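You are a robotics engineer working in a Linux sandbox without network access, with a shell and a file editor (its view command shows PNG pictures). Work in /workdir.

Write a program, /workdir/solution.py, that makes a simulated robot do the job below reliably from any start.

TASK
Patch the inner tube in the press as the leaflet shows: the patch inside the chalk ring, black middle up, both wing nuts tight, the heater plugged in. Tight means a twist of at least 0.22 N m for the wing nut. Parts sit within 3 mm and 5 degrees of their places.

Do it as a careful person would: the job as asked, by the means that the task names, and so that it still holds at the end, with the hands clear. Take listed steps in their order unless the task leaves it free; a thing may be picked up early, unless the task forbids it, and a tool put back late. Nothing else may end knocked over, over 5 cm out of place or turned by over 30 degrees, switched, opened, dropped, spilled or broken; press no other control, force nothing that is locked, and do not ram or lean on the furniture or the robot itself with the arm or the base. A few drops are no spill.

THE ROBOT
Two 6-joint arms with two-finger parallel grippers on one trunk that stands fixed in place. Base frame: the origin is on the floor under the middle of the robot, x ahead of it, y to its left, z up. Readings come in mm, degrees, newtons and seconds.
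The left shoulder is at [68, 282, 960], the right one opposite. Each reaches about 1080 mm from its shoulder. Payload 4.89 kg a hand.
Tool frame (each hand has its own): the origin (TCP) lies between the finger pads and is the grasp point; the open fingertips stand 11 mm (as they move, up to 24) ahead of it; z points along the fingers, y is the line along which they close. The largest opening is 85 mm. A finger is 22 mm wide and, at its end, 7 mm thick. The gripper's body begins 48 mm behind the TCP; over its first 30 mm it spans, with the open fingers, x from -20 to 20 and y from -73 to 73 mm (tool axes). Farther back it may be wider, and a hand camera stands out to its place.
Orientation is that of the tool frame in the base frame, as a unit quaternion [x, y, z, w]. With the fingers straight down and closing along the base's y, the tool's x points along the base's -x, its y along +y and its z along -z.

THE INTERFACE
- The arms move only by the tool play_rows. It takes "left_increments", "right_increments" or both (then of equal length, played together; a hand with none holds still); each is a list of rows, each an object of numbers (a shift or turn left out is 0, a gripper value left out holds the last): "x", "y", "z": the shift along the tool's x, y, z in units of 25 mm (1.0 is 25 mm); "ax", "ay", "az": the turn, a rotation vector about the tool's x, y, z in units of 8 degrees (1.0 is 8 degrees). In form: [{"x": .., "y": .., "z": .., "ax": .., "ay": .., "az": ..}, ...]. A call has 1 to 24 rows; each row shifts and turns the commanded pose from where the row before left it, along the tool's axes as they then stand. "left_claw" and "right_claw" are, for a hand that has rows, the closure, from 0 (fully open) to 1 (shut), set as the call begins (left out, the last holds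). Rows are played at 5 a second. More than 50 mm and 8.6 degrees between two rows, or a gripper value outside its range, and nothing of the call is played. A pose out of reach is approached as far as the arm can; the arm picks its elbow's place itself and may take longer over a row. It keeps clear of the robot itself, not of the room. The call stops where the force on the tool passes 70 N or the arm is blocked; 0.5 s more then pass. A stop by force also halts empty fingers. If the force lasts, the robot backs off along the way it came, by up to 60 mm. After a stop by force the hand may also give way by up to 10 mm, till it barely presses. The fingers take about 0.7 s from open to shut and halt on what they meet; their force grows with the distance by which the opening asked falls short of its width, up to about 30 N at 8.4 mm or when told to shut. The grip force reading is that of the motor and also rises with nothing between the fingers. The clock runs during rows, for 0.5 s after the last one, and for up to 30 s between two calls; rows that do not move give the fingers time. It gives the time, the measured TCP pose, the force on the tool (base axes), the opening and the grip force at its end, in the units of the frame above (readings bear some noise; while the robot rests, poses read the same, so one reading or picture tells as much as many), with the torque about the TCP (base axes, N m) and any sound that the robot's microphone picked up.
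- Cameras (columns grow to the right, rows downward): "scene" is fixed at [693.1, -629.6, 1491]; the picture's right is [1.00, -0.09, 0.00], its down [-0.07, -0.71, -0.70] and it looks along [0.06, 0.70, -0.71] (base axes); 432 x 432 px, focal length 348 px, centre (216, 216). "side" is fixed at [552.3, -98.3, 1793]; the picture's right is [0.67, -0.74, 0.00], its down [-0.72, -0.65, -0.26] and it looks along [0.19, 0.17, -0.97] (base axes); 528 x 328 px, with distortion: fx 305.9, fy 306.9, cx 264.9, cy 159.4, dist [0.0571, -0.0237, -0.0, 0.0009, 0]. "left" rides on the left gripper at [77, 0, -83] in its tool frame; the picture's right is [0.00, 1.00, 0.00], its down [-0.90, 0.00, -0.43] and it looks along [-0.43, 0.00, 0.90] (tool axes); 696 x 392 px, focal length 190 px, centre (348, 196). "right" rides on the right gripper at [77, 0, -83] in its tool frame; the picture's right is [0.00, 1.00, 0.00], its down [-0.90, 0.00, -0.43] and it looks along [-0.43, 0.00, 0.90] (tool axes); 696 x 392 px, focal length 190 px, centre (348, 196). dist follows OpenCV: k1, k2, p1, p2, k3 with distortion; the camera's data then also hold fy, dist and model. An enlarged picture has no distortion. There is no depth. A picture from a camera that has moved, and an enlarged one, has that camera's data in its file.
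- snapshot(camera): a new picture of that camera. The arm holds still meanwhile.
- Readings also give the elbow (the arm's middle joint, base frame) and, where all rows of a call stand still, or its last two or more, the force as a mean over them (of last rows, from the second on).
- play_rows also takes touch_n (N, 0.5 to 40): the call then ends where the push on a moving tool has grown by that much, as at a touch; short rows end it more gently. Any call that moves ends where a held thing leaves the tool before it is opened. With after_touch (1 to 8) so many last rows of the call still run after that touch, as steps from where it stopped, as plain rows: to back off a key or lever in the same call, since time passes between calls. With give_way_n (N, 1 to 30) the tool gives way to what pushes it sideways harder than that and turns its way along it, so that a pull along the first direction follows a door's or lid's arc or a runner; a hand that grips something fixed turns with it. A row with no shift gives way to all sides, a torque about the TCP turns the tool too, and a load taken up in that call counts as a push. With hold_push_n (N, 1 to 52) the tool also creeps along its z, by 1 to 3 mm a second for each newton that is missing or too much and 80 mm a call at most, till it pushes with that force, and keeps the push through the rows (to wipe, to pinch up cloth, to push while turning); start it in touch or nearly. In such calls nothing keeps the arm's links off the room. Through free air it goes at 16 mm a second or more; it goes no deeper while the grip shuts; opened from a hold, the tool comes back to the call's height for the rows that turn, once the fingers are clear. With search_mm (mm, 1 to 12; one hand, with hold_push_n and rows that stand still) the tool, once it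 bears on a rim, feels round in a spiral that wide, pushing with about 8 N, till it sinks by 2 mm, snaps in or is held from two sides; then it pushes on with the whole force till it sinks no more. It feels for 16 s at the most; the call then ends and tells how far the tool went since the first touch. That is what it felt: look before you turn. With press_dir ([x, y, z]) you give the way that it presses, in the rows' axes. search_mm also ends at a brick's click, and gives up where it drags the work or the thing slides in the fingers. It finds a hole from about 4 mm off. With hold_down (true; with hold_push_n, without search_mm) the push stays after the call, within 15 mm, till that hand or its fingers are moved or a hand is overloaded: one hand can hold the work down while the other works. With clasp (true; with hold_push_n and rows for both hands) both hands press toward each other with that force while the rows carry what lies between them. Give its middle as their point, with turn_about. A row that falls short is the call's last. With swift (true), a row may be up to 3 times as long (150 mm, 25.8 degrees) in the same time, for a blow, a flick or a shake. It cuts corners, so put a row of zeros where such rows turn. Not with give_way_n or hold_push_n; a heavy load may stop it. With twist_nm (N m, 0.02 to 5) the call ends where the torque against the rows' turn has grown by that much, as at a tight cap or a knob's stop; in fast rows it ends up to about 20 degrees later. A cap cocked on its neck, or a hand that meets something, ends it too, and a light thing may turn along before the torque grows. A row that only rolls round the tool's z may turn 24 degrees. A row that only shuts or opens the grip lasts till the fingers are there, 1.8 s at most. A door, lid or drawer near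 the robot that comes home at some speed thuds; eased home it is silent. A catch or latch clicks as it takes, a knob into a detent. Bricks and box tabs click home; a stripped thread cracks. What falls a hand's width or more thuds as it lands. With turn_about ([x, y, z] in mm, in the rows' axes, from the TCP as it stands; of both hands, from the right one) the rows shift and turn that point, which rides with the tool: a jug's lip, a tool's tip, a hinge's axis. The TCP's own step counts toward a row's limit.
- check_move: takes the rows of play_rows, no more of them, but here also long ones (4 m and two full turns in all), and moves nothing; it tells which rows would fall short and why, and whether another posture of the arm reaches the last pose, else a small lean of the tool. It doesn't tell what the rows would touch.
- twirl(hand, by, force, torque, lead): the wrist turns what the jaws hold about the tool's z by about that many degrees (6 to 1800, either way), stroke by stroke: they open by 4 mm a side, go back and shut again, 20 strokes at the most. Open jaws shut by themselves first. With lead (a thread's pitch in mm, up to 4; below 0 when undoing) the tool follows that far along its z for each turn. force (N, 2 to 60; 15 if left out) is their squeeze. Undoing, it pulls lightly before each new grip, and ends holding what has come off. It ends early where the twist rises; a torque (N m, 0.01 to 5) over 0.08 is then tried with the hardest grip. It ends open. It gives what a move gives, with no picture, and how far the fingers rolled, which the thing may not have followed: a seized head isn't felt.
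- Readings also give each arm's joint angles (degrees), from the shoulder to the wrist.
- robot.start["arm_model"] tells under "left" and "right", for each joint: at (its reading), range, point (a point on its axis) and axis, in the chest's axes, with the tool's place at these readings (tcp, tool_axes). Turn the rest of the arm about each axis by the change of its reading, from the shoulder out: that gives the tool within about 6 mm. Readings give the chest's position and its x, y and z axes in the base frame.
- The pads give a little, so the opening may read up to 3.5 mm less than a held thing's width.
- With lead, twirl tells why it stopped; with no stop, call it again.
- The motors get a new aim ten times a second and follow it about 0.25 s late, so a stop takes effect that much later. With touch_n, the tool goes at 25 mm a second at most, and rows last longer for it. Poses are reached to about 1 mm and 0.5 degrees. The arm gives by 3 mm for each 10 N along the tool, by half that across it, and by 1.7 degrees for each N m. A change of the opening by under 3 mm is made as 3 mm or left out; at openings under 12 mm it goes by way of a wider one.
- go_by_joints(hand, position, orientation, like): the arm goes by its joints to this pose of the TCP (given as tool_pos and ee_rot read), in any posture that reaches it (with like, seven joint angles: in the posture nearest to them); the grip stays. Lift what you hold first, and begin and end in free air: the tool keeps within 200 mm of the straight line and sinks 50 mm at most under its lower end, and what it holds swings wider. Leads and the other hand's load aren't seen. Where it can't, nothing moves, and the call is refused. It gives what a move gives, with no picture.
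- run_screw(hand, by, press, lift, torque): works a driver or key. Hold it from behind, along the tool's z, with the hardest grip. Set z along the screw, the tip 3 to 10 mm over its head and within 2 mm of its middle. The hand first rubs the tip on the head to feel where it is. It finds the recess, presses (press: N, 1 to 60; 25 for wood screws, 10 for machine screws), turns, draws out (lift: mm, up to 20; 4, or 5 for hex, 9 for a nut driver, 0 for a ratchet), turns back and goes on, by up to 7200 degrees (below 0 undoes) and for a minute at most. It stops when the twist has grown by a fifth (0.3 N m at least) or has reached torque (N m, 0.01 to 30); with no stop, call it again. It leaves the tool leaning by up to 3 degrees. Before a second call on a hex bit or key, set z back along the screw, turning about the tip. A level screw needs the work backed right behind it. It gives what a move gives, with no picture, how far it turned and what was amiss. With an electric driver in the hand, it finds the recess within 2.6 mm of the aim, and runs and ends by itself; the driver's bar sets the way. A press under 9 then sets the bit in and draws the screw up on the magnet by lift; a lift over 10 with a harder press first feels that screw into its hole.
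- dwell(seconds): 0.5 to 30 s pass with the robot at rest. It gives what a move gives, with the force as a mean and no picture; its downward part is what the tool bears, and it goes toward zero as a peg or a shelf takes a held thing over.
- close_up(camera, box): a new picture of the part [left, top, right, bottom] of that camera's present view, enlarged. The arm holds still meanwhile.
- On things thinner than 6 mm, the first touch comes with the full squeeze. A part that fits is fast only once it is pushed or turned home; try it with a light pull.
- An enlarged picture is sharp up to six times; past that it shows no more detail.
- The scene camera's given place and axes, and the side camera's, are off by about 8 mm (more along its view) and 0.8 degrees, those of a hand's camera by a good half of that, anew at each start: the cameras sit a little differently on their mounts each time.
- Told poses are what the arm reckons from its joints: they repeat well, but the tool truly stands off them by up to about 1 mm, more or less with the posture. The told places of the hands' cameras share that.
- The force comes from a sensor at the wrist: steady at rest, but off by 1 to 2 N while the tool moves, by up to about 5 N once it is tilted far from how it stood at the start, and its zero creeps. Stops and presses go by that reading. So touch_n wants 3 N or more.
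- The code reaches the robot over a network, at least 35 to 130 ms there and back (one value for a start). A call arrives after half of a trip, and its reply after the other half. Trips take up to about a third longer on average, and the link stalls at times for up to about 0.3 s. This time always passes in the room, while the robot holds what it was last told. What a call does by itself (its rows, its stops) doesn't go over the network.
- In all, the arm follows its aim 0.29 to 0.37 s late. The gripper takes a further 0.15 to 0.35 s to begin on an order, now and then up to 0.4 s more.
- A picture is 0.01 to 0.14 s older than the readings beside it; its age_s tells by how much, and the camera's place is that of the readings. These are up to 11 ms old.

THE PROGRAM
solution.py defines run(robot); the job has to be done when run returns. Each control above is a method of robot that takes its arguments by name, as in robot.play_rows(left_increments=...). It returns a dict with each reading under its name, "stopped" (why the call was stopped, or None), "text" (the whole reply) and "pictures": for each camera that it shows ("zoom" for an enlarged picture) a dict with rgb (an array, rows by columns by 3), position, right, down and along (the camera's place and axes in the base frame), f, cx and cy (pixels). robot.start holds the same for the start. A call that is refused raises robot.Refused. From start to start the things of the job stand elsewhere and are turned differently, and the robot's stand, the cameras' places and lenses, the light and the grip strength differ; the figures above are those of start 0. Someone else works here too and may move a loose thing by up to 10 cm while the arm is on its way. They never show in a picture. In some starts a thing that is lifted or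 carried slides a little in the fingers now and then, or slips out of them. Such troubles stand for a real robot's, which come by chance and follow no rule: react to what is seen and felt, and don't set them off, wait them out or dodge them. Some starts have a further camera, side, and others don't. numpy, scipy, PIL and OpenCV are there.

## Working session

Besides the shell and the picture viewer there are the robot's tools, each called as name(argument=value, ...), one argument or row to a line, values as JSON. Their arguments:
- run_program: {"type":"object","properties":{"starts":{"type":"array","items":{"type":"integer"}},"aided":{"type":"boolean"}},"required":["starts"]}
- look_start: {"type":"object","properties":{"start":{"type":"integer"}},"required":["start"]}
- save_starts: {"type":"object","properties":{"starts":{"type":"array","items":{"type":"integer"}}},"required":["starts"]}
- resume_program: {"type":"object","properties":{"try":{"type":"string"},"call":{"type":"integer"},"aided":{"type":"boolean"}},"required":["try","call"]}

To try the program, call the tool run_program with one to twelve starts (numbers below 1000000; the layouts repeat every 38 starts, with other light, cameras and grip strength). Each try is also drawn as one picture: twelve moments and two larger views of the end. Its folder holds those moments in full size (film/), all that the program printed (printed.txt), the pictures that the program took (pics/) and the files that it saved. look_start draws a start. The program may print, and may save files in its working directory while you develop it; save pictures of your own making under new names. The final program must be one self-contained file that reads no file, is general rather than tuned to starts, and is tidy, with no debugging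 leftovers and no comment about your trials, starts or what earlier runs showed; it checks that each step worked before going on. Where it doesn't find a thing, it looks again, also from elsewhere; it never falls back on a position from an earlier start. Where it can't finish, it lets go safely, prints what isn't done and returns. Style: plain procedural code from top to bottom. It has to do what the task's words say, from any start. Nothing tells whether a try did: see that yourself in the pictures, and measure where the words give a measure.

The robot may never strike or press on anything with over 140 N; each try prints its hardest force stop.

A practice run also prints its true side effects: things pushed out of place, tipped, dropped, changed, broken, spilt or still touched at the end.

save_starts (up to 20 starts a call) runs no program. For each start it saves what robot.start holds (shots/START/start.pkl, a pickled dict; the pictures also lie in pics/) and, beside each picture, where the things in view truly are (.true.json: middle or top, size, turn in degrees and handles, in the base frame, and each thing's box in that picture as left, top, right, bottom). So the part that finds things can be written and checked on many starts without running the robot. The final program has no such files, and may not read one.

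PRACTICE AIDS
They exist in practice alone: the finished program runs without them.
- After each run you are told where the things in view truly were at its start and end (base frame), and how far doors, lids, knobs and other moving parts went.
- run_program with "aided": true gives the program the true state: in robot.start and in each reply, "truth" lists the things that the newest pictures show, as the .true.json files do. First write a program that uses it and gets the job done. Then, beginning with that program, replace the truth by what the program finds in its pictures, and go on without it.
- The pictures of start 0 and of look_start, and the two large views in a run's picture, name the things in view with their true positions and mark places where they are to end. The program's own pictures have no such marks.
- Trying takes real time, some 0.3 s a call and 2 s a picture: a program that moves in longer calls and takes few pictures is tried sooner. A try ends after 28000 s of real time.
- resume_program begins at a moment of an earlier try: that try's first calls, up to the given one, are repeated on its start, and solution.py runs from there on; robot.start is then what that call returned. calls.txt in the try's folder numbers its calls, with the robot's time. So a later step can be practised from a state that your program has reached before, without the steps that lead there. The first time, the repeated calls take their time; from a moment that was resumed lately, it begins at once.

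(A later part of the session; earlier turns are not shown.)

```bash
cd /workdir && cat p4_fetch.py
```

```text
# ---------------------------------------------------------------- finding and taking a part

# width between the fingers, opening asked to hold it, height of the fingertips over its underside
GRIPS = {"patch": (40.0, 37.0, 0.0), "plate": (54.0, 46.0, 1.5), "block": (54.0, 0.0, 6.0),
         "bar": (38.0, 0.0, 2.0), "nut": (17.0, 0.0, 3.0), "fallen nut": (38.0, 0.0, 1.5),
         "plug": (18.0, 0.0, 1.5)}
SEATS = {"patch": 0.0, "plate": 3.0, "block": 11.0, "bar": 37.0}
BAR_TOP = 47.0
SOCKET_TOP = 55.0
REST_HEIGHT = 20.0
TABLE = np.array([[-216.0, -398.0], [240.0, 470.0]])
HIDING_PLACES = ((15.0, 190.0), (15.0, -190.0), (100.0, 270.0), (100.0, -270.0))
# the turns of the hand from the part's own yaw with which it can be gripped
TURNS = {"patch": range(0, 360, 15), "plate": range(0, 360, 15), "block": (0, 180), "bar": (0, 180),
         "nut": [end + t for end in (0, 180) for t in (0, -15, 15, -30, 30, -45, 45)],
         "fallen nut": (170, 180, 190), "plug": range(156, 205, 8)}
WING_PLAY = 33.0  # degrees that a nut can turn between the pads till its wings meet them
ON_TABLE = vec(10, 10, 0.01, 0.01, 0.01, 15)


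def press_boxes():
    """What stands on the press by now, as boxes (middle x, half x, half y, top) from the ring's middle."""
    boxes = [(0, 36, 90, 3)] + [(end * STUD_SPAN, 5, 5, STUD_TOP) for end in (-1, 1)]
    if "block" in state["done"]:
        boxes += [(0, 30, 27, 37), (0, 68, 19, BAR_TOP), (0, 11, 11, SOCKET_TOP)]
    return boxes + [(nut["end"] * STUD_SPAN, 20, 20, 76) for nut in state["nuts"]]


def table_in(hand, view):
    """The picture with the press and the tube marked as hiding the table."""
    press = [box_corners((middle - half_x, middle + half_x), (-half_y, half_y), (-20, top))
             for middle, half_x, half_y, top in press_boxes()]
    wall_points = TUBE_RADIUS * ring_points(1.0, 16)
    hoops = [vec(*np.where(spoke[:2] > 0, TUBE_CORE[1], TUBE_CORE[0]), TUBE_RADIUS - RING_HEIGHT)
             + spoke * (TUBE_BEND + wall_points[:, :1]) + UP * wall_points[:, 1:2] for spoke in ring_points(1.0, 60, 3, 363)]
    tube = [np.r_[hoops[k - 1], hoops[k]] for k in range(len(hoops))]
    return hiding(view, [on_press(hand) + corners @ press_frame(hand).T for corners in press + tube])


def sightings(kind, hand, view, middle, half, grain, most):
    """The part in any of the ways it may lie within the table's bounds, as (score, shape, place, yaw)."""
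    ways = {"patch": (("patch", REST_HEIGHT), ("patch", 0.0)), "nut": (("nut", 0.0), ("fallen nut", 0.0))}
    found = []
    for shape, level in ways.get(kind, ((kind, 0.0),)):
        low, high = (np.clip(middle[:2] + s * half, *(state["ring"][:2] + TABLE)) for s in (-1, 1))
        found += [(score, shape, place, yaw) for score, place, yaw in candidates(
            shape, view, vec(*(low + high) / 2, table_height(hand) + level), np.maximum((high - low) / 2, 20), grain, most)]
    return found


def likely_places(kind, wanted):
    """Where the survey pictures show something like the part; likely ones in reach of the wanted hand come first."""
    def rank(sighting):
        return -sighting[0] - 0.15 * (spare_reach(wanted, sighting[2] + UP * 70, FINGERS_DOWN) > 12)

    found, places = [], []
    for hand, view in zip(HANDS, state["survey"]):
        found += sightings(kind, hand, table_in(hand, view), state["ring"], 500, 2.5 if kind in ("block", "bar") else 1.5, 4)
    for score, shape, place, _ in sorted(found, key=rank):
        if all(np.linalg.norm((place - old)[:2]) > 25 for old in places + state["emptied"].get(kind, [])):
            places.append(place)
            note("likely", shape, score, place)
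    return places[:3]


def finger_reach(opening):
    """How far the fingertips stand ahead of the TCP."""
    return float(np.interp(opening, (0, 18, 40, 55, 85), (23.8, 24.1, 22.3, 20.0, 10.8)))


def grasp_pose(kind, place, yaw, pitch):
    """The tool's pose to take a part that lies at place, tipped by pitch about the line along which it closes."""
    span, _, height = GRIPS[kind]
    axes = attitude(yaw, pitch * heading(yaw)[:2])
    along = -7.0 if kind == "fallen nut" else pitch / 9.0
    tips = place + UP * (height + 11.0 * abs(np.sin(np.radians(pitch)))) + heading(yaw) * along
    return tips - axes[:, 2] * finger_reach(span), axes


def pitch_needed(hand, kind):
    """How far this hand has to be tipped in order to bring the part over its goal on the press."""
    over_studs = on_press(hand, state["goal"][0], 0.0, STUD_TOP + 8)
    return next((p for p in range(30) if spare_reach(hand, *grasp_pose(kind, over_studs, 0.0, p)) > 3), 30)


def hand_for(kind, place, wanted):
    """The hand that reaches the part and then the press with the least tipping; wanted wins a tie."""
    def cost(hand):
        short = 12.0 - spare_reach(hand, vec(*place[:2], place[2] + 70), FINGERS_DOWN)
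        return 5 * max(short, 0.0) + pitch_needed(hand, kind) + 0.5 * (hand != wanted)

    return wanted if kind == "plug" else min(HANDS, key=cost)


def pin_yaw(view, place, yaw):
    """Of the plug's two ends, the one without the yellow cord."""
    yellow = paint("plug", view["rgb"]) * ramp(view["rgb"][..., 1] - view["rgb"][..., 2], 0.1, 0.3)
    amounts = [sample(yellow, project(view, place + UP * 6 + np.array(
        [ring_points(r, 12, end - 25, end + 25) for r in range(28, 48, 2)]))).mean() for end in (yaw, yaw + 180)]
    return yaw + 180 * (amounts[0] > amounts[1])


def inspect(hand, kind, near):
    """Look closely around a place, from both sides if it is by the tube.

    Returns how sure the best find is, the shape that the part shows, its place, its yaw and the picture.
    """
    park(other(hand))
    (off, outward), found = off_tube(hand, near), []
    for facing in (0.0, 0.9 * bearing(outward)) if abs(off) < 30 else (0.0,):
        travel(hand, *drawn_in(hand, vec(*near[:2], table_height(hand) + 170), attitude(facing)), opening=85.0, rest=2)
        view = table_in(hand, look(hand, near + ring_points(135.0, 8)))
        for score, shape, place, yaw in sightings(kind, hand, view, near, 160, 1.5 if kind in SEATS else 1.0, 3):
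            for across in (0, 90) if kind == "plug" else (0,):
                quality, fitted, axes = fit(shape, view, place, turn(UP * (yaw + across)), ON_TABLE)
                found.append(((score + quality) / 2, shape, fitted, bearing(axes[:, 0]), view))
    note("inspect", hand, [f[:4] for f in sorted(found, key=lambda f: -f[0])[:2]])
    sure, shape, place, yaw, view = max(found, key=lambda f: f[0] - np.linalg.norm((f[2] - near)[:2]) / 2000)
    return sure, shape, place, pin_yaw(view, place, yaw) if kind == "plug" else yaw, view


def find(kind, wanted, near):
    """Where the part lies: (hand, shape, place, yaw, picture). Looks near first, then all over the table."""
    least = 0.39 if kind == "plate" else 0.47
    for offset in (None,) + SURVEY_OFFSETS:
        if offset is not None:
            survey(offset)
        under_tube = [on_press(wanted, x, y, -RING_HEIGHT) for x, y in HIDING_PLACES if offset == SURVEY_OFFSETS[0]]
        for guess in near + likely_places(kind, wanted) + under_tube:
            for _ in range(2):
                hand = hand_for(kind, guess, wanted)
                sure, shape, place, yaw, view = inspect(hand, kind, guess)
                state["emptied"].setdefault(kind, []).append(place if sure > least else guess)
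                if sure < least:
                    break
                if hand == hand_for(kind, place, wanted) and np.linalg.norm((place - guess)[:2]) < 120:
                    return hand, shape, place, yaw, view
                guess = place
        near = []
    raise Trouble(f"the {kind} was not found")


def clearance(hand, at, axes, opening):
    """The room between the hand and the press, and between the gripper's body and the tube."""
    fingers = [box_corners((-11, 0, 11), (-y, y), (z,)) for y, z in
               ((opening / 2, 22), (opening / 2 + 8, 22), (opening / 2 + 12, 0), (opening / 2 + 20, -12), (45, -20), (55, -25), (62, -35))]
    body = np.r_[box_corners(range(-20, 21, 10), np.linspace(-73, 73, 19), (-48, -70)),
                 box_corners(range(-38, 106, 11), range(-33, 34, 11), (-78,))] @ axes.T + at
    points = (np.r_[np.concatenate(fingers) @ axes.T + at, body] - on_press(hand)) @ press_frame(hand)
    to_press = min(np.linalg.norm(np.maximum(np.abs(points - (middle, 0, -100)) - (half_x, half_y, top + 100), 0), axis=1).min()
                   for middle, half_x, half_y, top in press_boxes())
    over_tube = np.maximum(body[:, 2] - table_height(hand) - TUBE_RADIUS, 0)
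    return min(to_press, np.hypot(off_tube(hand, body)[0], over_tube).min() - TUBE_RADIUS)


def tube_overlap(hand, place, points):
    """By how much points come too near the tube, or reach past it, as seen from a part at place."""
    off = off_tube(hand, points)[0] * np.sign(off_tube(hand, place)[0])
    return max(TUBE_RADIUS + 10.0 - off.min(), 0.0)


def finger_corners(at, axes, opening):
    return at + box_corners((-11, 11), (-opening / 2 - 12, 0, opening / 2 + 12), (11,)) @ axes.T


def clutter(view):
    """How much each pixel differs from the bare table: coloured or bright things stand in the fingers' way."""
    high, low = view["rgb"].max(2), view["rgb"].min(2)
    odd = np.maximum(ramp((high - low) / (high + 0.15), 0.12, 0.22), ramp(low, 1.5, 1.8))
    return (odd * (1 - view["hidden"])).astype(np.float32)


def best_grasp(hand, kind, place, yaw, view):
    """The grasp that leaves the hand the most room: (turn from the part's yaw, pitch, opening, shift along the part)."""
    outline, frame = OUTLINES[kind], turn(UP * yaw)
    busy = clutter(hiding(view, [place + silhouette(outline, (view["place"] - place) @ frame)[0] @ frame.T]))
    pitches = {"plug": (-55, -45), "fallen nut": (0, -15, 15)}.get(kind, (pitch_needed(hand, kind), -15, 15, -28, 28))
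    options = []
    for extra, along, room in product(TURNS[kind], (0, -58, 58) if kind == "bar" else (0,), (14, 7)):
        between = outline[:, :2] @ turn(UP * extra)[:2, :2]
        span = max(2 * np.abs(between[np.abs(between[:, 0]) < 14, 1]).max(), GRIPS[kind][0])
        point, opening = place + heading(yaw) * along, span + room
        beside = np.linspace(span / 2 + 2, opening / 2 + 10, 6)
        prints = point + box_corners(np.linspace(-13, 13, 9), np.r_[-beside, beside], (4,)) @ turn(UP * (yaw + extra)).T
        blocked = sample(busy, project(view, prints[None])).mean() * (kind != "patch")
        missed = sum(np.linalg.norm(old - point) < 8 and abs(wrap(old_yaw - yaw - extra, 180)) < 7 for old, old_yaw in state["missed"])
        askew = abs(wrap(extra, 180)) * (kind not in ("patch", "plate"))
        for pitch in pitches:
            at, axes = grasp_pose(kind, point, yaw + extra, pitch)
            roll = abs(wrist_roll(hand, at, axes))
            cost = (30 * blocked + 5 / room + 4 * missed + (askew / 30) ** 2 + abs(pitch - pitches[0]) / 7 + abs(along) / 20
                    + max(12 - clearance(hand, at, axes, opening), 0) ** 2 / 5
                    + tube_overlap(hand, place, finger_corners(at, axes, opening)) / 4
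                    + 2 * max(3 - min(spare_reach(hand, at + UP * rise, axes) for rise in (0, 50)), 0)
                    + roll / 300 + 50 * (roll > 170))
            options.append((cost, extra, pitch, opening, along))
    note("grasp", kind, sorted(options)[:3])
    return min(options)[1:]


def holds(hand, kind):
    span, asked, _ = GRIPS[kind]
    return max(span - 4.5, asked + 0.3) < width(hand) < span + 2.5


def reach_down(hand, kind, at, axes, aside):
    """Lower the open fingers to a grasp, by way of aside where the tube is in their way; False if they are held up."""
    beside_tube = np.linalg.norm(aside) > 0.5
    if beside_tube:
        move(hand, at + aside + UP * (OUTLINES[kind][:, 5].max() + 3 - GRIPS[kind][2]), axes, step=4.0, touch_n=4.0)
        shift(hand, (at - tool(hand)[0]) * [1, 1, 0], step=2.0, rest=1, touch_n=12.0)
        shift(hand, (at - tool(hand)[0]) * UP, step=2.0, rest=1, touch_n=12.0)
    elif move(hand, at, axes, step=4.0, touch_n=4.0) and tool(hand)[0][2] > at[2] + 0.7:
        shift(hand, UP * 2, rest=1)
        move(hand, at, axes, step=2.0, touch_n=5.0)
    note("reached", tool(hand)[0] - at, aside, reading(hand, "wrist_force"))
    return tool(hand)[0][2] < at[2] + 3


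def take(hand, kind, place, yaw, extra, pitch, opening, along=0, on_table=True):
    """Look once more from close by, grip the part and slide it clear of the tube; its pose in the tool frame, or None."""
    outline = OUTLINES[kind]
    at, axes = grasp_pose(kind, place, yaw + extra, pitch)
    hover = max(table_height(hand) + 50.0 - place[2], 25.0)
    travel(hand, *drawn_in(hand, at + UP * hover, axes), opening=opening, rest=2)
    view = look(hand, place + ring_points(np.abs(outline[:, :2]).max() + 18, 8))
    quality, fitted, frame = fit(kind, table_in(hand, view) if on_table else view, place, turn(UP * yaw), ON_TABLE)
    note("hover", kind, quality, fitted, fitted - place, wrap(bearing(frame[:, 0]) - yaw))
    if quality < 0.22 or np.linalg.norm(fitted - place) > 6:
        return None
    if kind not in ("patch", "plate"):
        yaw = bearing(frame[:, 0])
    off_middle = heading(yaw) * along
    at, axes = grasp_pose(kind, fitted + off_middle, yaw + extra, pitch)
    off, outward = off_tube(hand, fitted)
    away = np.sign(off) * outward
    aside = away * tube_overlap(hand, fitted, finger_corners(at, axes, opening)) * on_table
    settle(hand, *drawn_in(hand, at + aside + UP * hover, axes))
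    gripped = reach_down(hand, kind, at, axes, aside) and grip(hand, GRIPS[kind][1]) and holds(hand, kind)
    note("gripped", kind, width(hand), reading(hand, "gripper_force"), tool(hand)[0] - at, reading(hand, "wrist_force"))
    if not gripped:
        state["missed"].append((fitted + off_middle, yaw + extra))
        grip(hand, opening)
        shift(hand, UP * hover + aside)
        return None
    at, axes = tool(hand)
    askew = np.clip(wrap(extra, 180), -WING_PLAY, WING_PLAY) if kind == "nut" else 180 * (kind not in SEATS)
    if on_table:
        points = np.r_[fitted + outline[:, :2] @ frame[:, :2].T, finger_corners(at - off_middle, axes, opening)]
        way = unit(away + off_middle / 60.0)
        slide = way * next((d for d in range(0, 100, 3) if tube_overlap(hand, fitted, points + way * d) < 3), 100)
        if slide.any():
            shift(hand, slide + UP * 0.5, step=5.0, touch_n=25.0)
            note("slid", slide, tool(hand)[0] - at, width(hand), reading(hand, "wrist_force"))
        state["taken from"] = fitted + slide, turn(UP * (yaw + extra - askew))
    return axes.T @ (fitted - at) * [1, 0, 1], axes.T @ turn(UP * (yaw + extra - askew))


def drag_out(hand, place):
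    """Grip the plate under the tube from both sides, slide it along to where the tube yields, and out from under it."""
    outward = off_tube(hand, place)[1]
    yaw = min(bearing(outward) + vec(-90, 90), key=lambda y: abs(wrist_roll(hand, place, attitude(y))))
    at, axes = grasp_pose("plate", place, yaw, 0.0)
    side = np.sign(place[1] - on_press(hand)[1])
    corner = on_press(hand, TUBE_CORE[0, 0], side * TUBE_CORE[1, 1], -RING_HEIGHT)
    outward = heading(side * min(abs(bearing(outward)), 150.0))
    along, out = corner + outward * TUBE_BEND, corner + outward * (TUBE_BEND + 40.0)
    travel(hand, *drawn_in(hand, at + UP * 60, axes), opening=80.0, rest=2)
    if reach_down(hand, "plate", at, axes, np.zeros(3)) and grip(hand, GRIPS["plate"][1]) and holds(hand, "plate"):
        for leg in (along - place, out - along):
            shift(hand, leg * [1, 1, 0], step=3.0, touch_n=25.0)
            note("dragged", tool(hand)[0] - at, width(hand), reading(hand, "wrist_force"))
    grip(hand, 85.0)
    shift(hand, UP * 60, step=6.0)
    return out


def tool_for(held, place, frame):
    """The tool's pose that puts the held part at place with the axes frame."""
    axes = frame @ held[1].T
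    return place - axes @ held[0], axes


def carry(hand, place, axes):
    """Bring the held part low over the table to the press, then up and over; False if it is lost on the way."""
    here, now = tool(hand)
    away = (here - state["ring"]) * [1, 1, 0]
    stops = [drawn_in(hand, here + UP * 55, now)]
    if np.linalg.norm(away) > 190:
        stops.append(drawn_in(hand, here + UP * 55 - away + unit(away) * 170, now))
    return not (follow(hand, stops, step=25.0) or travel(hand, place, axes, step=25.0))


def held_pose(hand, kind, held):
    """The part's pose in the tool frame as the hand's camera shows it; it may have slid or tipped."""
    at, axes = tool(hand)
    place, frame = at + axes @ held[0], axes @ held[1]
    view = look(hand, place + np.c_[OUTLINES[kind][:, :2] * 1.4, OUTLINES[kind][:, 5]] @ frame.T)
    pads, best = at + axes[:, 2] * (finger_reach(width(hand)) - 3), (0.3, place, frame)
    for pitch in (0, -12, 12, -25, 25):
        tipped = turn(axes[:, 1] * pitch)
        found = fit(kind, view, pads + tipped @ (place - pads), tipped @ frame,
                    vec(6, 1, 1.5, 1, 10, 10 if kind == "nut" else 1.5))
        best = found if found[0] > best[0] + 0.05 else best
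    note("held", kind, best[0], width(hand), frame.T @ (best[1] - place), Rot.from_matrix(frame.T @ best[2]).as_rotvec(degrees=True))
    return axes.T @ (best[1] - at), axes.T @ best[2]


def free_spot(hand, wanted):
    """A bare place on the table before the press that both these hands reach, with room on this hand's side."""
    def cost(spot):
        room = spot + np.array([[(x, SIDE[hand] * y, 0) for x in range(-55, 56, 5)] for y in range(-50, 150, 5)])
        return (sum(sample(clutter(view), project(view, room)).mean() for view in state["survey"])
                + sum(max(30 - spare_reach(h, spot + UP * 70, FINGERS_DOWN), 0) for h in (hand, wanted))
                + np.linalg.norm(spot - state["ring"]) / 20000)

    return min((on_press(hand, -155, y, -RING_HEIGHT) for y in range(-300, 301, 20)), key=cost)


def set_down(hand, place, axes):
    """Bring the tool over a pose on the table, lower it till it touches, and let go."""
    if not travel(hand, *drawn_in(hand, place + UP * 45, axes), step=25.0):
        move(hand, place - UP * 8, axes, step=4.0, touch_n=4.0)
    grip(hand, width(hand) + 16)
    shift(hand, UP * 45)


def stand_up(hand, held):
    """Swing a nut that was taken lying on its side most of the way upright, and let it settle on a free spot."""
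    spot, toward = free_spot(hand, hand), -90.0 * SIDE[hand]
    axes = attitude(toward + 180, 62.0 * heading(toward)[:2])
    set_down(hand, spot + UP * 13 - axes @ held[0], axes)
    return spot


def fetch(kind, wanted, goal, near, frame=np.eye(3)):
    """Find the part, take it and bring it to a goal given from the ring's middle: (hand, the part's pose in the tool frame).

    A part that could only be taken awkwardly, or by the wrong hand, is first moved to a free spot.
    """
    state["goal"] = goal
    for _ in range(12):
        hand, shape, place, yaw, view = find(kind, wanted, near)
        if kind == "plate" and abs(off_tube(hand, place)[0]) < 16:
            near = [drag_out(hand, place)]
            continue
        extra, pitch, opening, along = best_grasp(hand, shape, place, yaw, view)
        held = take(hand, shape, place, yaw, extra, pitch, opening, along)
        if held is None:
            near = [place]
        elif along:
            grip(hand, opening + 7)
            shift(hand, UP * 50)
            near = [state["taken from"][0]]
        elif shape == "fallen nut":
            near = [stand_up(hand, held)]
        elif hand != wanted and kind == "nut" or kind != "plug" and not pitch_needed(hand, kind) <= pitch <= 15:
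            near = [free_spot(hand, other(hand))]
            set_down(hand, *tool_for(held, near[0], state["taken from"][1]))
        elif carry(hand, *tool_for(held, on_press(hand, *goal), press_frame(hand) @ frame)) and holds(hand, kind):
            return hand, held
        else:
            near = [vec(*tool(hand)[0][:2], place[2])]
    raise Trouble(f"the {kind} could not be picked up")
```

```bash
cd /workdir && cat p5_job.py dev.py
```

```text
# ---------------------------------------------------------------- the stack

NUDGES = [np.zeros(3)] + list(ring_points(1.3, 4)) + list(ring_points(2.4, 6, 30, 390))
# height over its seat below which a part is on the studs, and below which it counts as seated
LOWERING = {"patch": (0.0, 2.5), "plate": (0.0, 10.0), "block": (38.0, 2.5), "bar": (20.5, 2.5), "nut": (2.8, 1.2)}


def sink(hand, place, axes, entry):
    """Lower the tool to place; below the height entry, yield sideways to what rubs. Returns the height left."""
    play(hand, [row()] * 2)
    free = reading(hand, "wrist_force")
    move(hand, place - UP * 4, axes, step=2.5, touch_n=4.0)
    for _ in range(8):
        gap = tool(hand)[0][2] - place[2]
        if not 1.0 < gap < entry:
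            break
        shift(hand, vec(*np.clip((reading(hand, "wrist_force") - free)[:2] / 8, -0.7, 0.7), -1.2), rest=2)
        note("yield", gap, reading(hand, "wrist_force") - free)
        if reading(hand, "wrist_force")[2] - free[2] > 7:
            break
        shift(hand, UP * -(gap + 1), step=2.0, touch_n=4.0)
    return tool(hand)[0][2] - place[2]


def lower(hand, kind, held, seat, clear):
    """Lower the held part from clear above its seat, feeling round if it catches; else put it back on the table."""
    entry, tolerance = LOWERING[kind]
    for nudge in NUDGES:
        if kind != "plate":
            held = held_pose(hand, kind, held)
        place, axes = tool_for(held, seat + nudge, press_frame(hand))
        level = axes
        if spare_reach(hand, place + UP * clear, axes) < 1:
            place, axes = tool_for(held, seat + nudge, leaning_out(hand, place + UP * clear, yaw_and_lean(axes)[0]) @ held[1])
        if not holds(hand, kind) or axes[:, 2] @ level[:, 2] < np.cos(np.radians(5)) or axes[2, 2] > -0.85:
            break
        settle(hand, place + UP * clear, axes)
        note_truth(kind, seat + nudge + UP * clear)
        gap = sink(hand, place, axes, entry)
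        corner = place[2] + axes[2, 2] * finger_reach(width(hand)) - 11 * abs(axes[2, 0])
        note("lowered", kind, tool(hand)[0] - place, seat[2] - corner, reading(hand, "wrist_force"))
        if holds(hand, kind) and gap < tolerance + max(seat[2] - corner, 0):
            return True
        shift(hand, UP * (clear - gap), rest=1)
    if holds(hand, kind):
        set_down(hand, *tool_for(held, *state["taken from"]))
    return False


def lying_on_press(hand, kind):
    """Where the part lies on the press, as (place, yaw), or None."""
    seat, size = on_press(hand, z=SEATS[kind]), np.abs(OUTLINES[kind][:, :2]).max()
    at, axes = grasp_pose(kind, seat, state["press"][hand][1], pitch_needed(hand, kind))
    if np.linalg.norm((tool(hand)[0] - at)[:2]) > 20:
        travel(hand, *drawn_in(hand, at + UP * 60, axes), opening=85.0, rest=2)
    view = look(hand, seat + ring_points(size + 25, 8))
    starts = [(seat, state["press"][hand][1])] + [found[1:] for found in candidates(kind, view, seat, size + 25, 1.0, 1)]
    fits = [fit(kind, view, place, turn(UP * yaw), ON_TABLE) for place, yaw in starts]
    quality, place, frame = fits[0] if fits[0][0] > fits[1][0] - 0.1 else fits[1]
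    note("placed", kind, [f[0] for f in fits], place - seat)
    note_stack()
    return (place, wrap(bearing(frame[:, 0]), 180)) if quality > 0.45 else None


def stack(kind):
    """Put the patch, the plate, the block or the bar on its seat in the press, and set it right if it lies off."""
    on_studs = kind in ("block", "bar")
    clear = LOWERING[kind][0] + 6.5 if on_studs else 16.0
    opening, near, lying = GRIPS[kind][0] + 14, [], None
    for attempt in range(10):
        if lying is None:
            hand, held = fetch(kind, "right", UP * (SEATS[kind] + clear), near)
        else:
            held = take(hand, kind, *lying, 0, pitch_needed(hand, kind), opening, on_table=False)
            shift(hand, UP * clear, rest=1)
        seat = on_press(hand, z=SEATS[kind])
        if held is not None and lower(hand, kind, held, seat, clear):
            grip(hand, opening)
            shift(hand, UP * 35, rest=2)
        near = [vec(*tool(hand)[0][:2], table_height(hand))]
        lying = lying_on_press(hand, kind)
        if lying is not None and np.linalg.norm(lying[0] - seat) < (2.5 if on_studs else min(1.5 + 0.25 * attempt, 2.2)):
            return
    raise Trouble(f"the {kind} does not sit in its place")


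# ---------------------------------------------------------------- the wing nuts

THREAD_PITCH = 1.25
NUT_START = STUD_TOP - 3.6
LOOSE_TURN = 2100.0  # degrees that bring a nut from the start of its thread to just above the bar
BEARING = 0.09
TIGHT = 0.3
AROUND_WINGS = 50.0


def roll(hand, degrees, opening, sink=0.0, rest=0, **options):
    """Set the fingers, then roll the wrist clockwise as seen from above."""
    count = int(max(1, np.ceil(abs(degrees) / 23)))
    rows = [row()] + [row((0, 0, sink / count), (0, 0, degrees / count))] * count + [row()] * rest
    return play(hand, rows, opening, **options)["stopped"]


def nut_pose(nut, yaw):
    hand = nut["hand"]
    hub = on_press(hand, nut["end"] * STUD_SPAN, 0.0, nut["height"] + 6.5)
    ahead = finger_reach(GRIPS["nut"][0]) + GRIPS["nut"][2] - 6.5
    axes = leaning_out(hand, hub + UP * ahead, yaw)
    return hub - axes[:, 2] * ahead, axes


def stroke_start(nut):
    """The tool's pose with the pads beside the wings and half a turn of the wrist in hand."""
    plane = arm_plane(nut["hand"], *nut_pose(nut, 0.0))[0]
    return nut_pose(nut, plane + np.clip(90 + wrap(nut["wings"] - plane - 90, 180), 10, 170))


def wind_back(nut):
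    hand = nut["hand"]
    place, axes = stroke_start(nut)
    if np.linalg.norm(tool(hand)[0] - place) > 10:
        park(other(hand))
        travel(hand, *drawn_in(hand, place + UP * 25, axes), opening=AROUND_WINGS)
        move(hand, place, axes, step=4.0, touch_n=5.0)
    else:
        roll(hand, wrist_roll(hand, *tool(hand)) - wrist_roll(hand, place, axes), AROUND_WINGS)
    if np.linalg.norm(tool(hand)[0] - place) > 0.7:
        settle(hand, place, axes)


def count_turn(nut, degrees):
    nut["wings"] = yaw_and_lean(tool(nut["hand"])[1])[0]
    nut["turned"] += degrees
    nut["height"] = max(NUT_START - THREAD_PITCH * nut["turned"] / 360, BAR_TOP + 0.5)
    if not holds(nut["hand"], "nut"):
        raise Trouble("a wing nut came off its stud")


def stroke(nut, degrees=180.0):
    """Turn the nut by its hub, half a turn at the most; True if the twist rose on the way."""
    hand = nut["hand"]
    wind_back(nut)
    before = wrist_roll(hand, *tool(hand))
    stopped = roll(hand, degrees, 0.0, THREAD_PITCH * degrees / 360, twist_nm=0.15)
    note("stroke", nut["end"], nut["turned"], width(hand), reading(hand, "wrist_force"), reading(hand, "wrist_torque"), bool(stopped))
    count_turn(nut, before - wrist_roll(hand, *tool(hand)))
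    return bool(stopped)


def leave(nut):
    hand = nut["hand"]
    grip(hand, AROUND_WINGS)
    move(hand, *drawn_in(hand, tool(hand)[0] + UP * 30, tool(hand)[1]))


def start_nut(end):
    """Put a wing nut on the near (-1) or far (1) stud and turn it till its thread holds against a light pull."""
    stud, near = vec(end * STUD_SPAN, 0.0, NUT_START), []
    wanted = max(HANDS, key=lambda h: min(spare_reach(h, on_press(h, *stud) + UP * 27, FINGERS_DOWN), -3))
    for _ in range(5):
        hand, held = fetch("nut", wanted, stud + UP * 8, near)
        if lower(hand, "nut", held, on_press(hand, *stud), 8.0):
            break
        near = [vec(*tool(hand)[0][:2], table_height(hand))]
    else:
        raise Trouble("a wing nut does not go onto its stud")
    nut = dict(hand=hand, end=end, height=NUT_START, wings=state["press"][hand][1], turned=0.0)
    state["nuts"].append(nut)
    for _ in range(8):
        stroke(nut)
        before = tool(hand)[0][2]
        shift(hand, UP * 3, step=1.0, rest=2)
        rise = tool(hand)[0][2] - before
        note("pull", rise, reading(hand, "wrist_force"))
        shift(hand, UP * -3, step=1.0, rest=1)
        if rise < 1.7:
            return nut
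        nut.update(height=NUT_START, turned=0.0)
    raise Trouble("a wing nut does not take its thread")


def run_down(nut):
    """Turn the nut down till it is just above the bar, or bears on it."""
    stops = 0
    while nut["turned"] < LOOSE_TURN - 10 and stops < 3:
        stops = stops + 1 if stroke(nut, min(LOOSE_TURN - nut["turned"], 180.0)) else 0


def tighten(nut, degrees):
    """Turn the nut in small steps by so many degrees, and on while it bears; True if the wrist measures it tight."""
    hand = nut["hand"]
    wind_back(nut)
    play(hand, [row()] * 3)
    slack, twist, turned = reading(hand, "wrist_torque")[2], 0.0, 0.0
    grip(hand, 0.0)
    while twist < TIGHT and turned < 160 and (turned < degrees or twist > BEARING):
        step = 5.0 if twist < BEARING else 3.0 if twist < 0.2 else 1.5
        play(hand, [row(rotvec=(0, 0, step))] + [row()] * 2)
        if reading(hand, "wrist_torque")[2] - slack > TIGHT:
            note_trace("!%d" % round((reading(hand, "wrist_torque")[2] - slack) * 100))
            play(hand, [row()] * 4)
        twist, turned = reading(hand, "wrist_torque")[2] - slack, turned + step
        note_trace(round(twist * 100))
    note("tighten", nut["end"], nut["turned"], turned, slack, width(hand), reading(hand, "wrist_force"), state.pop("trace"))
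    count_turn(nut, turned)
    nut["wings"] += WING_PLAY / 2 * (twist > 0.2)
    return twist >= TIGHT


def fasten():
    """Bring both nuts down, then tighten them by turns, so that the stack stays level."""
    for end in (1, -1):
        nut = start_nut(end)
        run_down(nut)
        leave(nut)
        note_stack()
    mate, tight = state["nuts"][0], 0
    for _ in range(40):
        tight = tight + 1 if tighten(nut, max(mate["turned"] + 20 - nut["turned"], 15)) else 0
        leave(nut)
        if tight == 3:
            note_stack()
            return
        nut, mate = mate, nut
    raise Trouble("the wing nuts do not get tight")


# ---------------------------------------------------------------- the plug

PIN_TIP = vec(26.0, 0.0, 9.0)
PIN_DEPTH = 12.0
PIN_DOWN = np.array([[0.0, 0.0, -1.0], [0.0, -1.0, 0.0], [-1.0, 0.0, 0.0]]).T


def pin_tip(hand, held):
    place, axes = tool(hand)
    return place + axes @ (held[0] + held[1] @ PIN_TIP)


def watch_from_side(hand, point):
    """Put the hand's camera level with a point over the press, looking across the studs' line."""
    axes = attitude(0.0, (0.0, -35.0 * SIDE[hand]))
    eye = point + vec(-10.0, 190.0 * SIDE[hand], 20.0)
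    travel(hand, *drawn_in(hand, eye - axes @ state["camera"][hand]["place"], axes), opening=0.0, rest=2)


def plug_from_side(hand, place, frame):
    """The plug's pose as the other hand's camera shows it beside the finger; it may have tipped a long way."""
    (at, axes), offset = tool(hand), on_press(hand) - on_press(other(hand))
    middle = place + frame[:, 2] * 9 - offset
    view = look(other(hand), middle + box_corners((-25, 25), (0,), (-35, 25)))
    if holds(hand, "plug"):
        view = hiding(view, [at - offset + box_corners((-13, 13), (-9, 9), (-40, 26.5)) @ axes.T])
    quarter = turn((90.0 * SIDE[hand] * np.sign(frame[1, 1]), 0.0, 0.0))
    found = []
    for pitch in (0, -15, 15, -30, 30):
        side = frame @ turn((0, pitch, 0)) @ quarter
        found.append(fit("plug", view, middle - side[:, 2] * 9, side, vec(6, 6, 0.3, 0.3, 0.3, 12)))
    quality, origin, side = max(found, key=lambda f: f[0])
    fitted = side @ quarter.T
    note("side", [f[0] for f in found], origin + side[:, 2] * 9 - middle, Rot.from_matrix(frame.T @ fitted).as_rotvec(degrees=True))
    return quality, origin + side[:, 2] * 9 + offset - fitted[:, 2] * 9, fitted


def aim_pin(hand, held, point):
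    """Hold the pin upright 4 mm over a point; returns the plug's pose in the tool frame."""
    for _ in range(3):
        at, axes = tool(hand)
        quality, place, frame = plug_from_side(hand, at + axes @ held[0], axes @ held[1])
        if quality > 0.42:
            slid = axes.T @ (place - at) - held[0]
            held = held[0] + slid * [1, 0, 1], axes.T @ frame
        at, axes = tool_for(held, point + UP * 4 - PIN_DOWN @ PIN_TIP, PIN_DOWN)
        swing = Rot.from_matrix(axes.T @ tool(hand)[1]).magnitude()
        settle(hand, at + UP * 6 * (swing > 0.06), axes)
        if swing < 0.06:
            break
    note_truth("plug", point + UP * 4)
    return held


def push_home(hand, held, rim, free):
    """Push the pin down, yielding sideways, till it snaps home or goes no further; True if it is in the hole."""
    for _ in range(50):
        force, depth = reading(hand, "wrist_force") - free, rim - pin_tip(hand, held)[2]
        state["snapped"] = "snap" in state["readings"]["text"]
        note("push", depth, force)
        if state["snapped"] or force[2] > (9 if depth < 2.0 else 50) or depth > PIN_DEPTH + 4:
            break
        shift(hand, vec(*np.clip(force[:2] / 8, -0.7, 0.7), -1.2), rest=2)
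    shift(hand, UP * max(force[2], 0.0) / 2.5, step=3.0, rest=2)
    note("relaxed", rim - pin_tip(hand, held)[2], reading(hand, "wrist_force") - free)
    return depth > 2.0


def insert(hand, held):
    """Find the socket's top and then its hole by touch, and push the plug in; True if it went in."""
    socket, rim = on_press(hand, z=SOCKET_TOP), None
    for aside in [(0, 7.5), (0, 0), (-2.5, 0), (2.5, 0), (0, -2), (0, 2), (-5, 0), (5, 0)]:
        held = aim_pin(hand, held, socket + vec(*aside, 0))
        if not holds(hand, "plug"):
            return False
        play(hand, [row()] * 3)
        free = reading(hand, "wrist_force")
        shift(hand, UP * -9, step=1.0, rest=2, touch_n=3.0)
        note("touched", aside, pin_tip(hand, held) - socket)
        if rim is None:
            rim = float(np.clip(pin_tip(hand, held)[2], socket[2] - 2, socket[2] + 2))
        elif push_home(hand, held, rim, free):
            return True
        shift(hand, UP * 6, rest=1)
    return False


def seat_plug(hand, held):
    """Let go of the plug in its socket and see that it is home; if it stands proud, grip it anew and push again."""
    home = on_press(hand, z=SOCKET_TOP - PIN_DEPTH) - PIN_DOWN @ PIN_TIP
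    for _ in range(4):
        grip(hand, 45.0)
        shift(hand, tool(hand)[1][:, 2] * -70, rest=2)
        quality, place, _ = plug_from_side(hand, home + UP * 3 * (not state["snapped"]), PIN_DOWN)
        note_stack()
        if quality < 0.35:
            return state["snapped"]
        if place[2] < home[2] + (3.0 if state["snapped"] else 1.5):
            return True
        move(hand, *tool_for(held, vec(*home[:2], place[2]), PIN_DOWN), step=8.0, rest=3)
        free = reading(hand, "wrist_force")
        grip(hand, 0.0)
        push_home(hand, held, on_press(hand, z=SOCKET_TOP)[2], free)
    return False


def plug_in():
    for _ in range(4):
        hand, held = fetch("plug", "right", UP * (SOCKET_TOP + 12) - PIN_DOWN @ PIN_TIP, [], PIN_DOWN)
        watch_from_side(other(hand), on_press(hand, z=SOCKET_TOP + 25))
        if insert(hand, held) and seat_plug(hand, held):
            return
        if holds(hand, "plug"):
            set_down(hand, *tool_for(held, *state["taken from"]))
        survey()
    raise Trouble("the plug does not go home")


# ---------------------------------------------------------------- the job

def let_go():
    """Set down whatever a hand still holds, and take both hands away."""
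    for hand in HANDS:
        if reading(hand, "gripper_force") > 2 and width(hand) > 3:
            shift(hand, UP * (table_height(hand) - tool(hand)[0][2]), step=8.0, touch_n=4.0)
            grip(hand, width(hand) + 16)
        park(hand)


def run(robot):
    begin(robot)
    steps = ("patch", "plate", "block", "bar", "wing nuts", "plug")
    try:
        find_press()
        for step in steps:
            note("STEP", step)
            if step in SEATS:
                stack(step)
            elif step == "plug":
                plug_in()
            else:
                fasten()
            state["done"].append(step)
    except (Trouble, robot.Refused) as trouble:
        print(f"Stopped because {trouble}. Not done:", ", ".join(steps[len(state["done"]):]))
    let_go()

import pickle, traceback, os
np.set_printoptions(precision=2,suppress=True,linewidth=200)
NAMES={'patch':'rubber patch','plate':'mould plate','block':'heater block','bar':'clamp bar','nut':'wing nut','plug':'heater plug'}
HALF={'patch':1.5,'plate':4,'block':22,'bar':5,'nut':10,'plug':25}
def fmt(v):
    if isinstance(v,(float,np.floating)): return '%.2f'%v
    if isinstance(v,np.ndarray): return '['+' '.join(('%.2f' if abs(x)<3 else '%.1f')%x for x in v.ravel())+']'
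    if isinstance(v,(list,tuple)): return '('+' '.join(fmt(x) for x in v)+')'
    return str(v)
def note(*a):
    with open('log.txt','a') as f: f.write('%.0f #%d '%(state['readings']['clock'],state.get('calls',0))+' '.join(fmt(x) for x in a)+'\n')
def note_truth(kind,ref):
    if 'truth' not in state['readings']: return
    for cam in (state.get('last_hand','right'),'scene'):
        T=[t for t in call('snapshot',camera=cam)['truth'] if NAMES[kind] in t['name']]
        if T: break
    if not T: return note('  truth',kind,'unseen')
    t=min(T,key=lambda t:np.linalg.norm(np.array(t['centre'])-ref))
    note('  truth',kind,np.array(t['centre'])-UP*HALF[kind]-ref,'yaw',t.get('yaw'),'tilt',t.get('tilt'))
def note_trace(v): state.setdefault("trace",[]).append(v)
_call=call
def call(name,**k):
    state['calls']=state.get('calls',0)+1
    r=_call(name,**k)
    if name=='close_up': state['last_hand']=k['camera']
    if 'sound' in r['text'].lower() or 'heard' in r['text'].lower() or 'microphone' in r['text'].lower():
        note('  SOUND',[l for l in r['text'].split('\n') if any(w in l.lower() for w in('sound','heard','microphone'))][0][:150])
    return r
_look=look
def look(hand,points,most=6.0):
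    v=_look(hand,points,most); v['n']=state['calls']
    with open('views.pkl','ab') as f: pickle.dump(dict({k:x for k,x in v.items() if k not in('rgb','hidden')},grey=state['grey'][hand],hand=hand,tool=tool(hand),truth=state['readings'].get('truth')),f)
    return v
_fit=fit
def fit(kind,view,place,axes,freedom,*a,**k):
    r=_fit(kind,view,place,axes,freedom,*a,**k)
    with open('fits.pkl','ab') as f: pickle.dump(dict(kind=kind,n=view.get('n'),start=(place,axes),freedom=freedom,result=r),f)
    return r
def save_state(tag):
    with open('state_%s.pkl'%tag,'wb') as f: pickle.dump({k:v for k,v in state.items() if k not in('robot','readings','survey')},f)
_run=run
def run(robot):
    try: _run(robot)
    except Exception:
        note(traceback.format_exc()); print('CRASH',traceback.format_exc()[-300:])
    save_state('end')
def note_stack(tag=''):
    if 'truth' not in state['readings']: return
    T=call('snapshot',camera='scene')['truth']; r=np.round((state['ring']-(690,35,780))/50)*50+(690,35,780)
    note('  stack',tag,' '.join('%s%s t%s'%(k,tuple(int(c) for c in np.array(t['centre'])-r),t.get('tilt')) for k in ('patch','plate','block','bar','nut','plug') for t in T if NAMES[k] in t['name'] and np.linalg.norm((np.array(t['centre'])-r)[:2])<70).replace(', ',','))
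def note_state():
    save_state(str(state['calls']))
def restore(robot,text):
    import base64
    state.update(pickle.loads(base64.b64decode(text))); state.update(robot=robot,readings=dict(robot.start),emptied={},survey=[]); state.setdefault('missed',[])
```

```bash
cd /workdir; ls runs | tail -15; cat lg.sh; ls runs/035_17; cat runs/035_17/printed.txt | head; W=170 ./lg.sh 035_17 "STEP plate" | head -30
```

```text
034_start16
034_start17
034_start18
034_start20
034_start3
035_start12
035_start16
035_start17
035_start18
035_start23
035_start25
035_start3
035_start35
035_start37
035_start4
#!/bin/bash
# lg.sh run_start [from-pattern] [exclude]
f=$(ls -d runs/${1%_*}_start${1#*_})/log.txt
sed -n "/${2:-.}/,\$p" $f | grep -v " stroke \| likely \| stopped touch${3:+\|$3}" | cut -c1-${W:-150}
85 #54 STEP plate
92 #57 inspect left ((0.92 plate [695.4 260.2 740.2] 11.11) (0.18 plate [784.4 357.9 740.2] 0.86))
92 #57 grasp plate ((0.36 345 0 68.00 0) (0.40 0 0 68.00 0) (0.41 330 0 68.00 0))
94 #59 hover plate 1.00 [695.2 260.2 740.2] [-0.20 -0.01 -0.00] 13.52
101 #64 reached [0.03 -0.37 -0.11] [-0.00 0.00 0.00] [0.00 -0.50 0.20]
103 #65 gripped plate 53.50 [32.0] [0.13 -0.47 0.09] [0.20 -0.30 0.20]
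109 #67 stopped stopped in row 15 (left hand): the held thing left the tool; the commanded pose is now the [839.4 -14.6 819.9] [0.20 0.10 0.00]
122 #72 inspect right ((0.30 plate [886.8 -76.7 740.2] 0.18) (0.28 plate [885.4 47.5 740.2] 0.84))
128 #74 inspect right ((0.26 plate [796.2 -78.3 740.2] -2.34) (0.16 plate [795.9 -58.0 740.2] -0.79))
129 #76 inspect right ((0.24 plate [792.9 47.1 740.2] 1.05) (0.18 plate [663.5 27.3 740.2] -9.34))
131 #78 inspect right ((0.33 plate [792.5 46.5 740.2] -2.21) (0.28 plate [794.1 -77.5 740.2] 2.53))
146 #86 inspect right ((0.26 plate [796.0 -78.4 740.2] -2.76) (0.19 plate [664.6 28.3 740.2] 0.65))
147 #88 inspect right ((0.14 plate [794.9 41.5 740.2] 0.23) (0.08 plate [729.2 37.5 740.2] 0.00))
149 #90 inspect right ((0.20 plate [663.4 26.9 740.2] -6.97) (0.18 plate [793.1 44.4 740.2] 0.47))
161 #95 inspect left ((0.28 plate [795.3 44.7 740.2] 0.34) (0.24 plate [792.5 45.4 740.2] -4.81))
173 #100 inspect right ((0.31 plate [790.9 -76.6 740.2] -5.52) (0.27 plate [792.5 -76.8 740.2] 0.76))
185 #105 inspect left ((0.10 plate [787.0 311.6 740.2] 0.45) (0.10 plate [815.3 308.5 740.2] -2.37))
196 #110 inspect right ((0.08 plate [921.1 -189.5 740.2] 0.00) (0.07 plate [922.6 -138.5 740.2] 0.00))
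210 #118 inspect right ((0.15 plate [794.8 41.3 740.2] 0.29) (0.09 plate [730.7 37.5 740.2] 0.00))
212 #120 inspect right ((0.19 plate [663.4 27.2 740.2] -7.64) (0.13 plate [793.3 44.2 740.2] 1.03))
214 #122 inspect right ((0.25 plate [796.2 -78.0 740.2] -3.03) (0.15 plate [796.0 -58.1 740.2] -0.67))
230 #130 inspect right ((0.23 plate [795.8 -78.0 740.2] -1.94) (0.16 plate [795.5 -58.0 740.2] -0.79))
232 #132 inspect right ((0.20 plate [793.1 44.5 740.2] 0.33) (0.19 plate [663.5 26.9 740.2] -6.34))
234 #134 inspect right ((0.15 plate [795.0 41.7 740.2] 0.28) (0.09 plate [732.2 37.5 740.2] 0.00))
249 #142 inspect right ((0.14 plate [795.1 41.3 740.2] 0.12) (0.09 plate [732.2 37.5 740.2] 0.00))
251 #144 inspect right ((0.20 plate [793.2 47.0 740.2] 1.07) (0.19 plate [663.7 26.9 740.2] -6.19))
253 #146 inspect right ((0.25 plate [796.1 -78.4 740.2] -3.45) (0.16 plate [795.9 -57.9 740.2] -0.77))ls: cannot access 'runs/035_17': No such file or directory
cat: runs/035_17/printed.txt: No such file or directory
```

```bash
cd /workdir && cat ed.py && mkdir -p old/v3 && cp p[1-5]_*.py dev.py old/v3/ && ls runs/035_start17 runs/035_start17/film | head -40 && W=150 ./lg.sh 035_35 "STEP patch" | grep -n -i "left the tool\|STEP\|gripped" | head -30
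```

```text
def sub(f,*pairs):
    s=open(f).read()
    for a,b in pairs:
        assert s.count(a)==1,(f,a,s.count(a))
        s=s.replace(a,b)
    open(f,'w').write(s)
def redef(f,name,new):
    import re
    s=open(f).read()
    m=re.search(r'^def %s\(.*?(?=^\n\n\S|\Z)'%name,s,re.S|re.M)
    assert m,name
    new=new.strip('\n')
    s=s[:m.start()]+new+'\n'+s[m.end():] if new else s[:m.start()]+s[m.end()+2:]
    open(f,'w').write(s)
runs/035_start17:
calls.txt
film
film.png
fits.pkl
log.txt
pics
printed.txt
solution.py
state_end.pkl
views.pkl

runs/035_start17/film:
00_0s.png
01_19s.png
02_41s.png
03_56s.png
04_75s.png
05_92s.png
06_109s.png
07_136s.png
08_165s.png
09_189s.png
10_226s.png
11_257s.png
1:58 #32 STEP patch
6:76 #43 gripped patch 39.60 [9.6] [-0.67 0.60 0.51] [0.70 -0.30 0.30]
7:78 #44 stopped stopped in row 6 (right hand): the held thing left the tool; the commanded pose is now the [625.6 32.6 838.1] [0.60 0.40 0.20]
12:89 #52 gripped patch 39.60 [9.7] [0.25 -0.04 -0.19] [0.70 0.20 0.50]
18:106 #66 STEP plate
23:121 #76 gripped plate 54.00 [36.1] [0.54 -0.42 0.25] [1.10 0.00 0.70]
28:137 #88 STEP block
33:154 #98 gripped block 54.00 [36.5] [-0.04 0.22 0.55] [-0.40 -0.60 1.40]
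39:174 #112 STEP bar
44:197 #124 gripped bar 37.90 [36.4] [0.18 -0.18 0.14] [2.80 -1.90 0.40]
50:220 #135 gripped bar 37.90 [37.2] [0.18 0.23 0.54] [3.0 -0.30 0.70]
56:247 #148 gripped bar 37.90 [37.2] [0.84 0.13 0.24] [1.00 0.30 0.50]
62:266 #162 STEP wing nuts
67:286 #172 gripped nut 16.80 [37.1] [0.41 -0.03 -0.68] [1.20 0.30 0.70]
77:407 #228 gripped nut 16.80 [36.7] [0.02 -0.32 0.42] [0.60 0.00 0.60]
91:694 #401 STEP plug
96:716 #412 gripped plug 18.00 [36.6] [0.10 -0.25 0.57] [2.00 0.90 1.90]
```

```bash
cd /workdir && for f in runs/03[0-9]_start*/log.txt; do grep -H -B3 "left the tool" $f | grep "gripped\|left the tool" | cut -c1-170; done
```

```text
runs/034_start17/log.txt-211 #136 gripped nut 16.80 [32.8] [-0.32 0.66 -0.40] [0.20 -0.20 -0.10]
runs/034_start17/log.txt:213 #137 stopped stopped in row 6 (right hand): the held thing left the tool; the commanded pose is now the [709.2 -157.8 822.9] [0.20 0.20 -0.40
runs/035_start17/log.txt-103 #65 gripped plate 53.50 [32.0] [0.13 -0.47 0.09] [0.20 -0.30 0.20]
runs/035_start17/log.txt:109 #67 stopped stopped in row 15 (left hand): the held thing left the tool; the commanded pose is now the [839.4 -14.6 819.9] [0.20 0.10 0.00]
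runs/035_start35/log.txt-76 #43 gripped patch 39.60 [9.6] [-0.67 0.60 0.51] [0.70 -0.30 0.30]
runs/035_start35/log.txt:78 #44 stopped stopped in row 6 (right hand): the held thing left the tool; the commanded pose is now the [625.6 32.6 838.1] [0.60 0.40 0.20]
```

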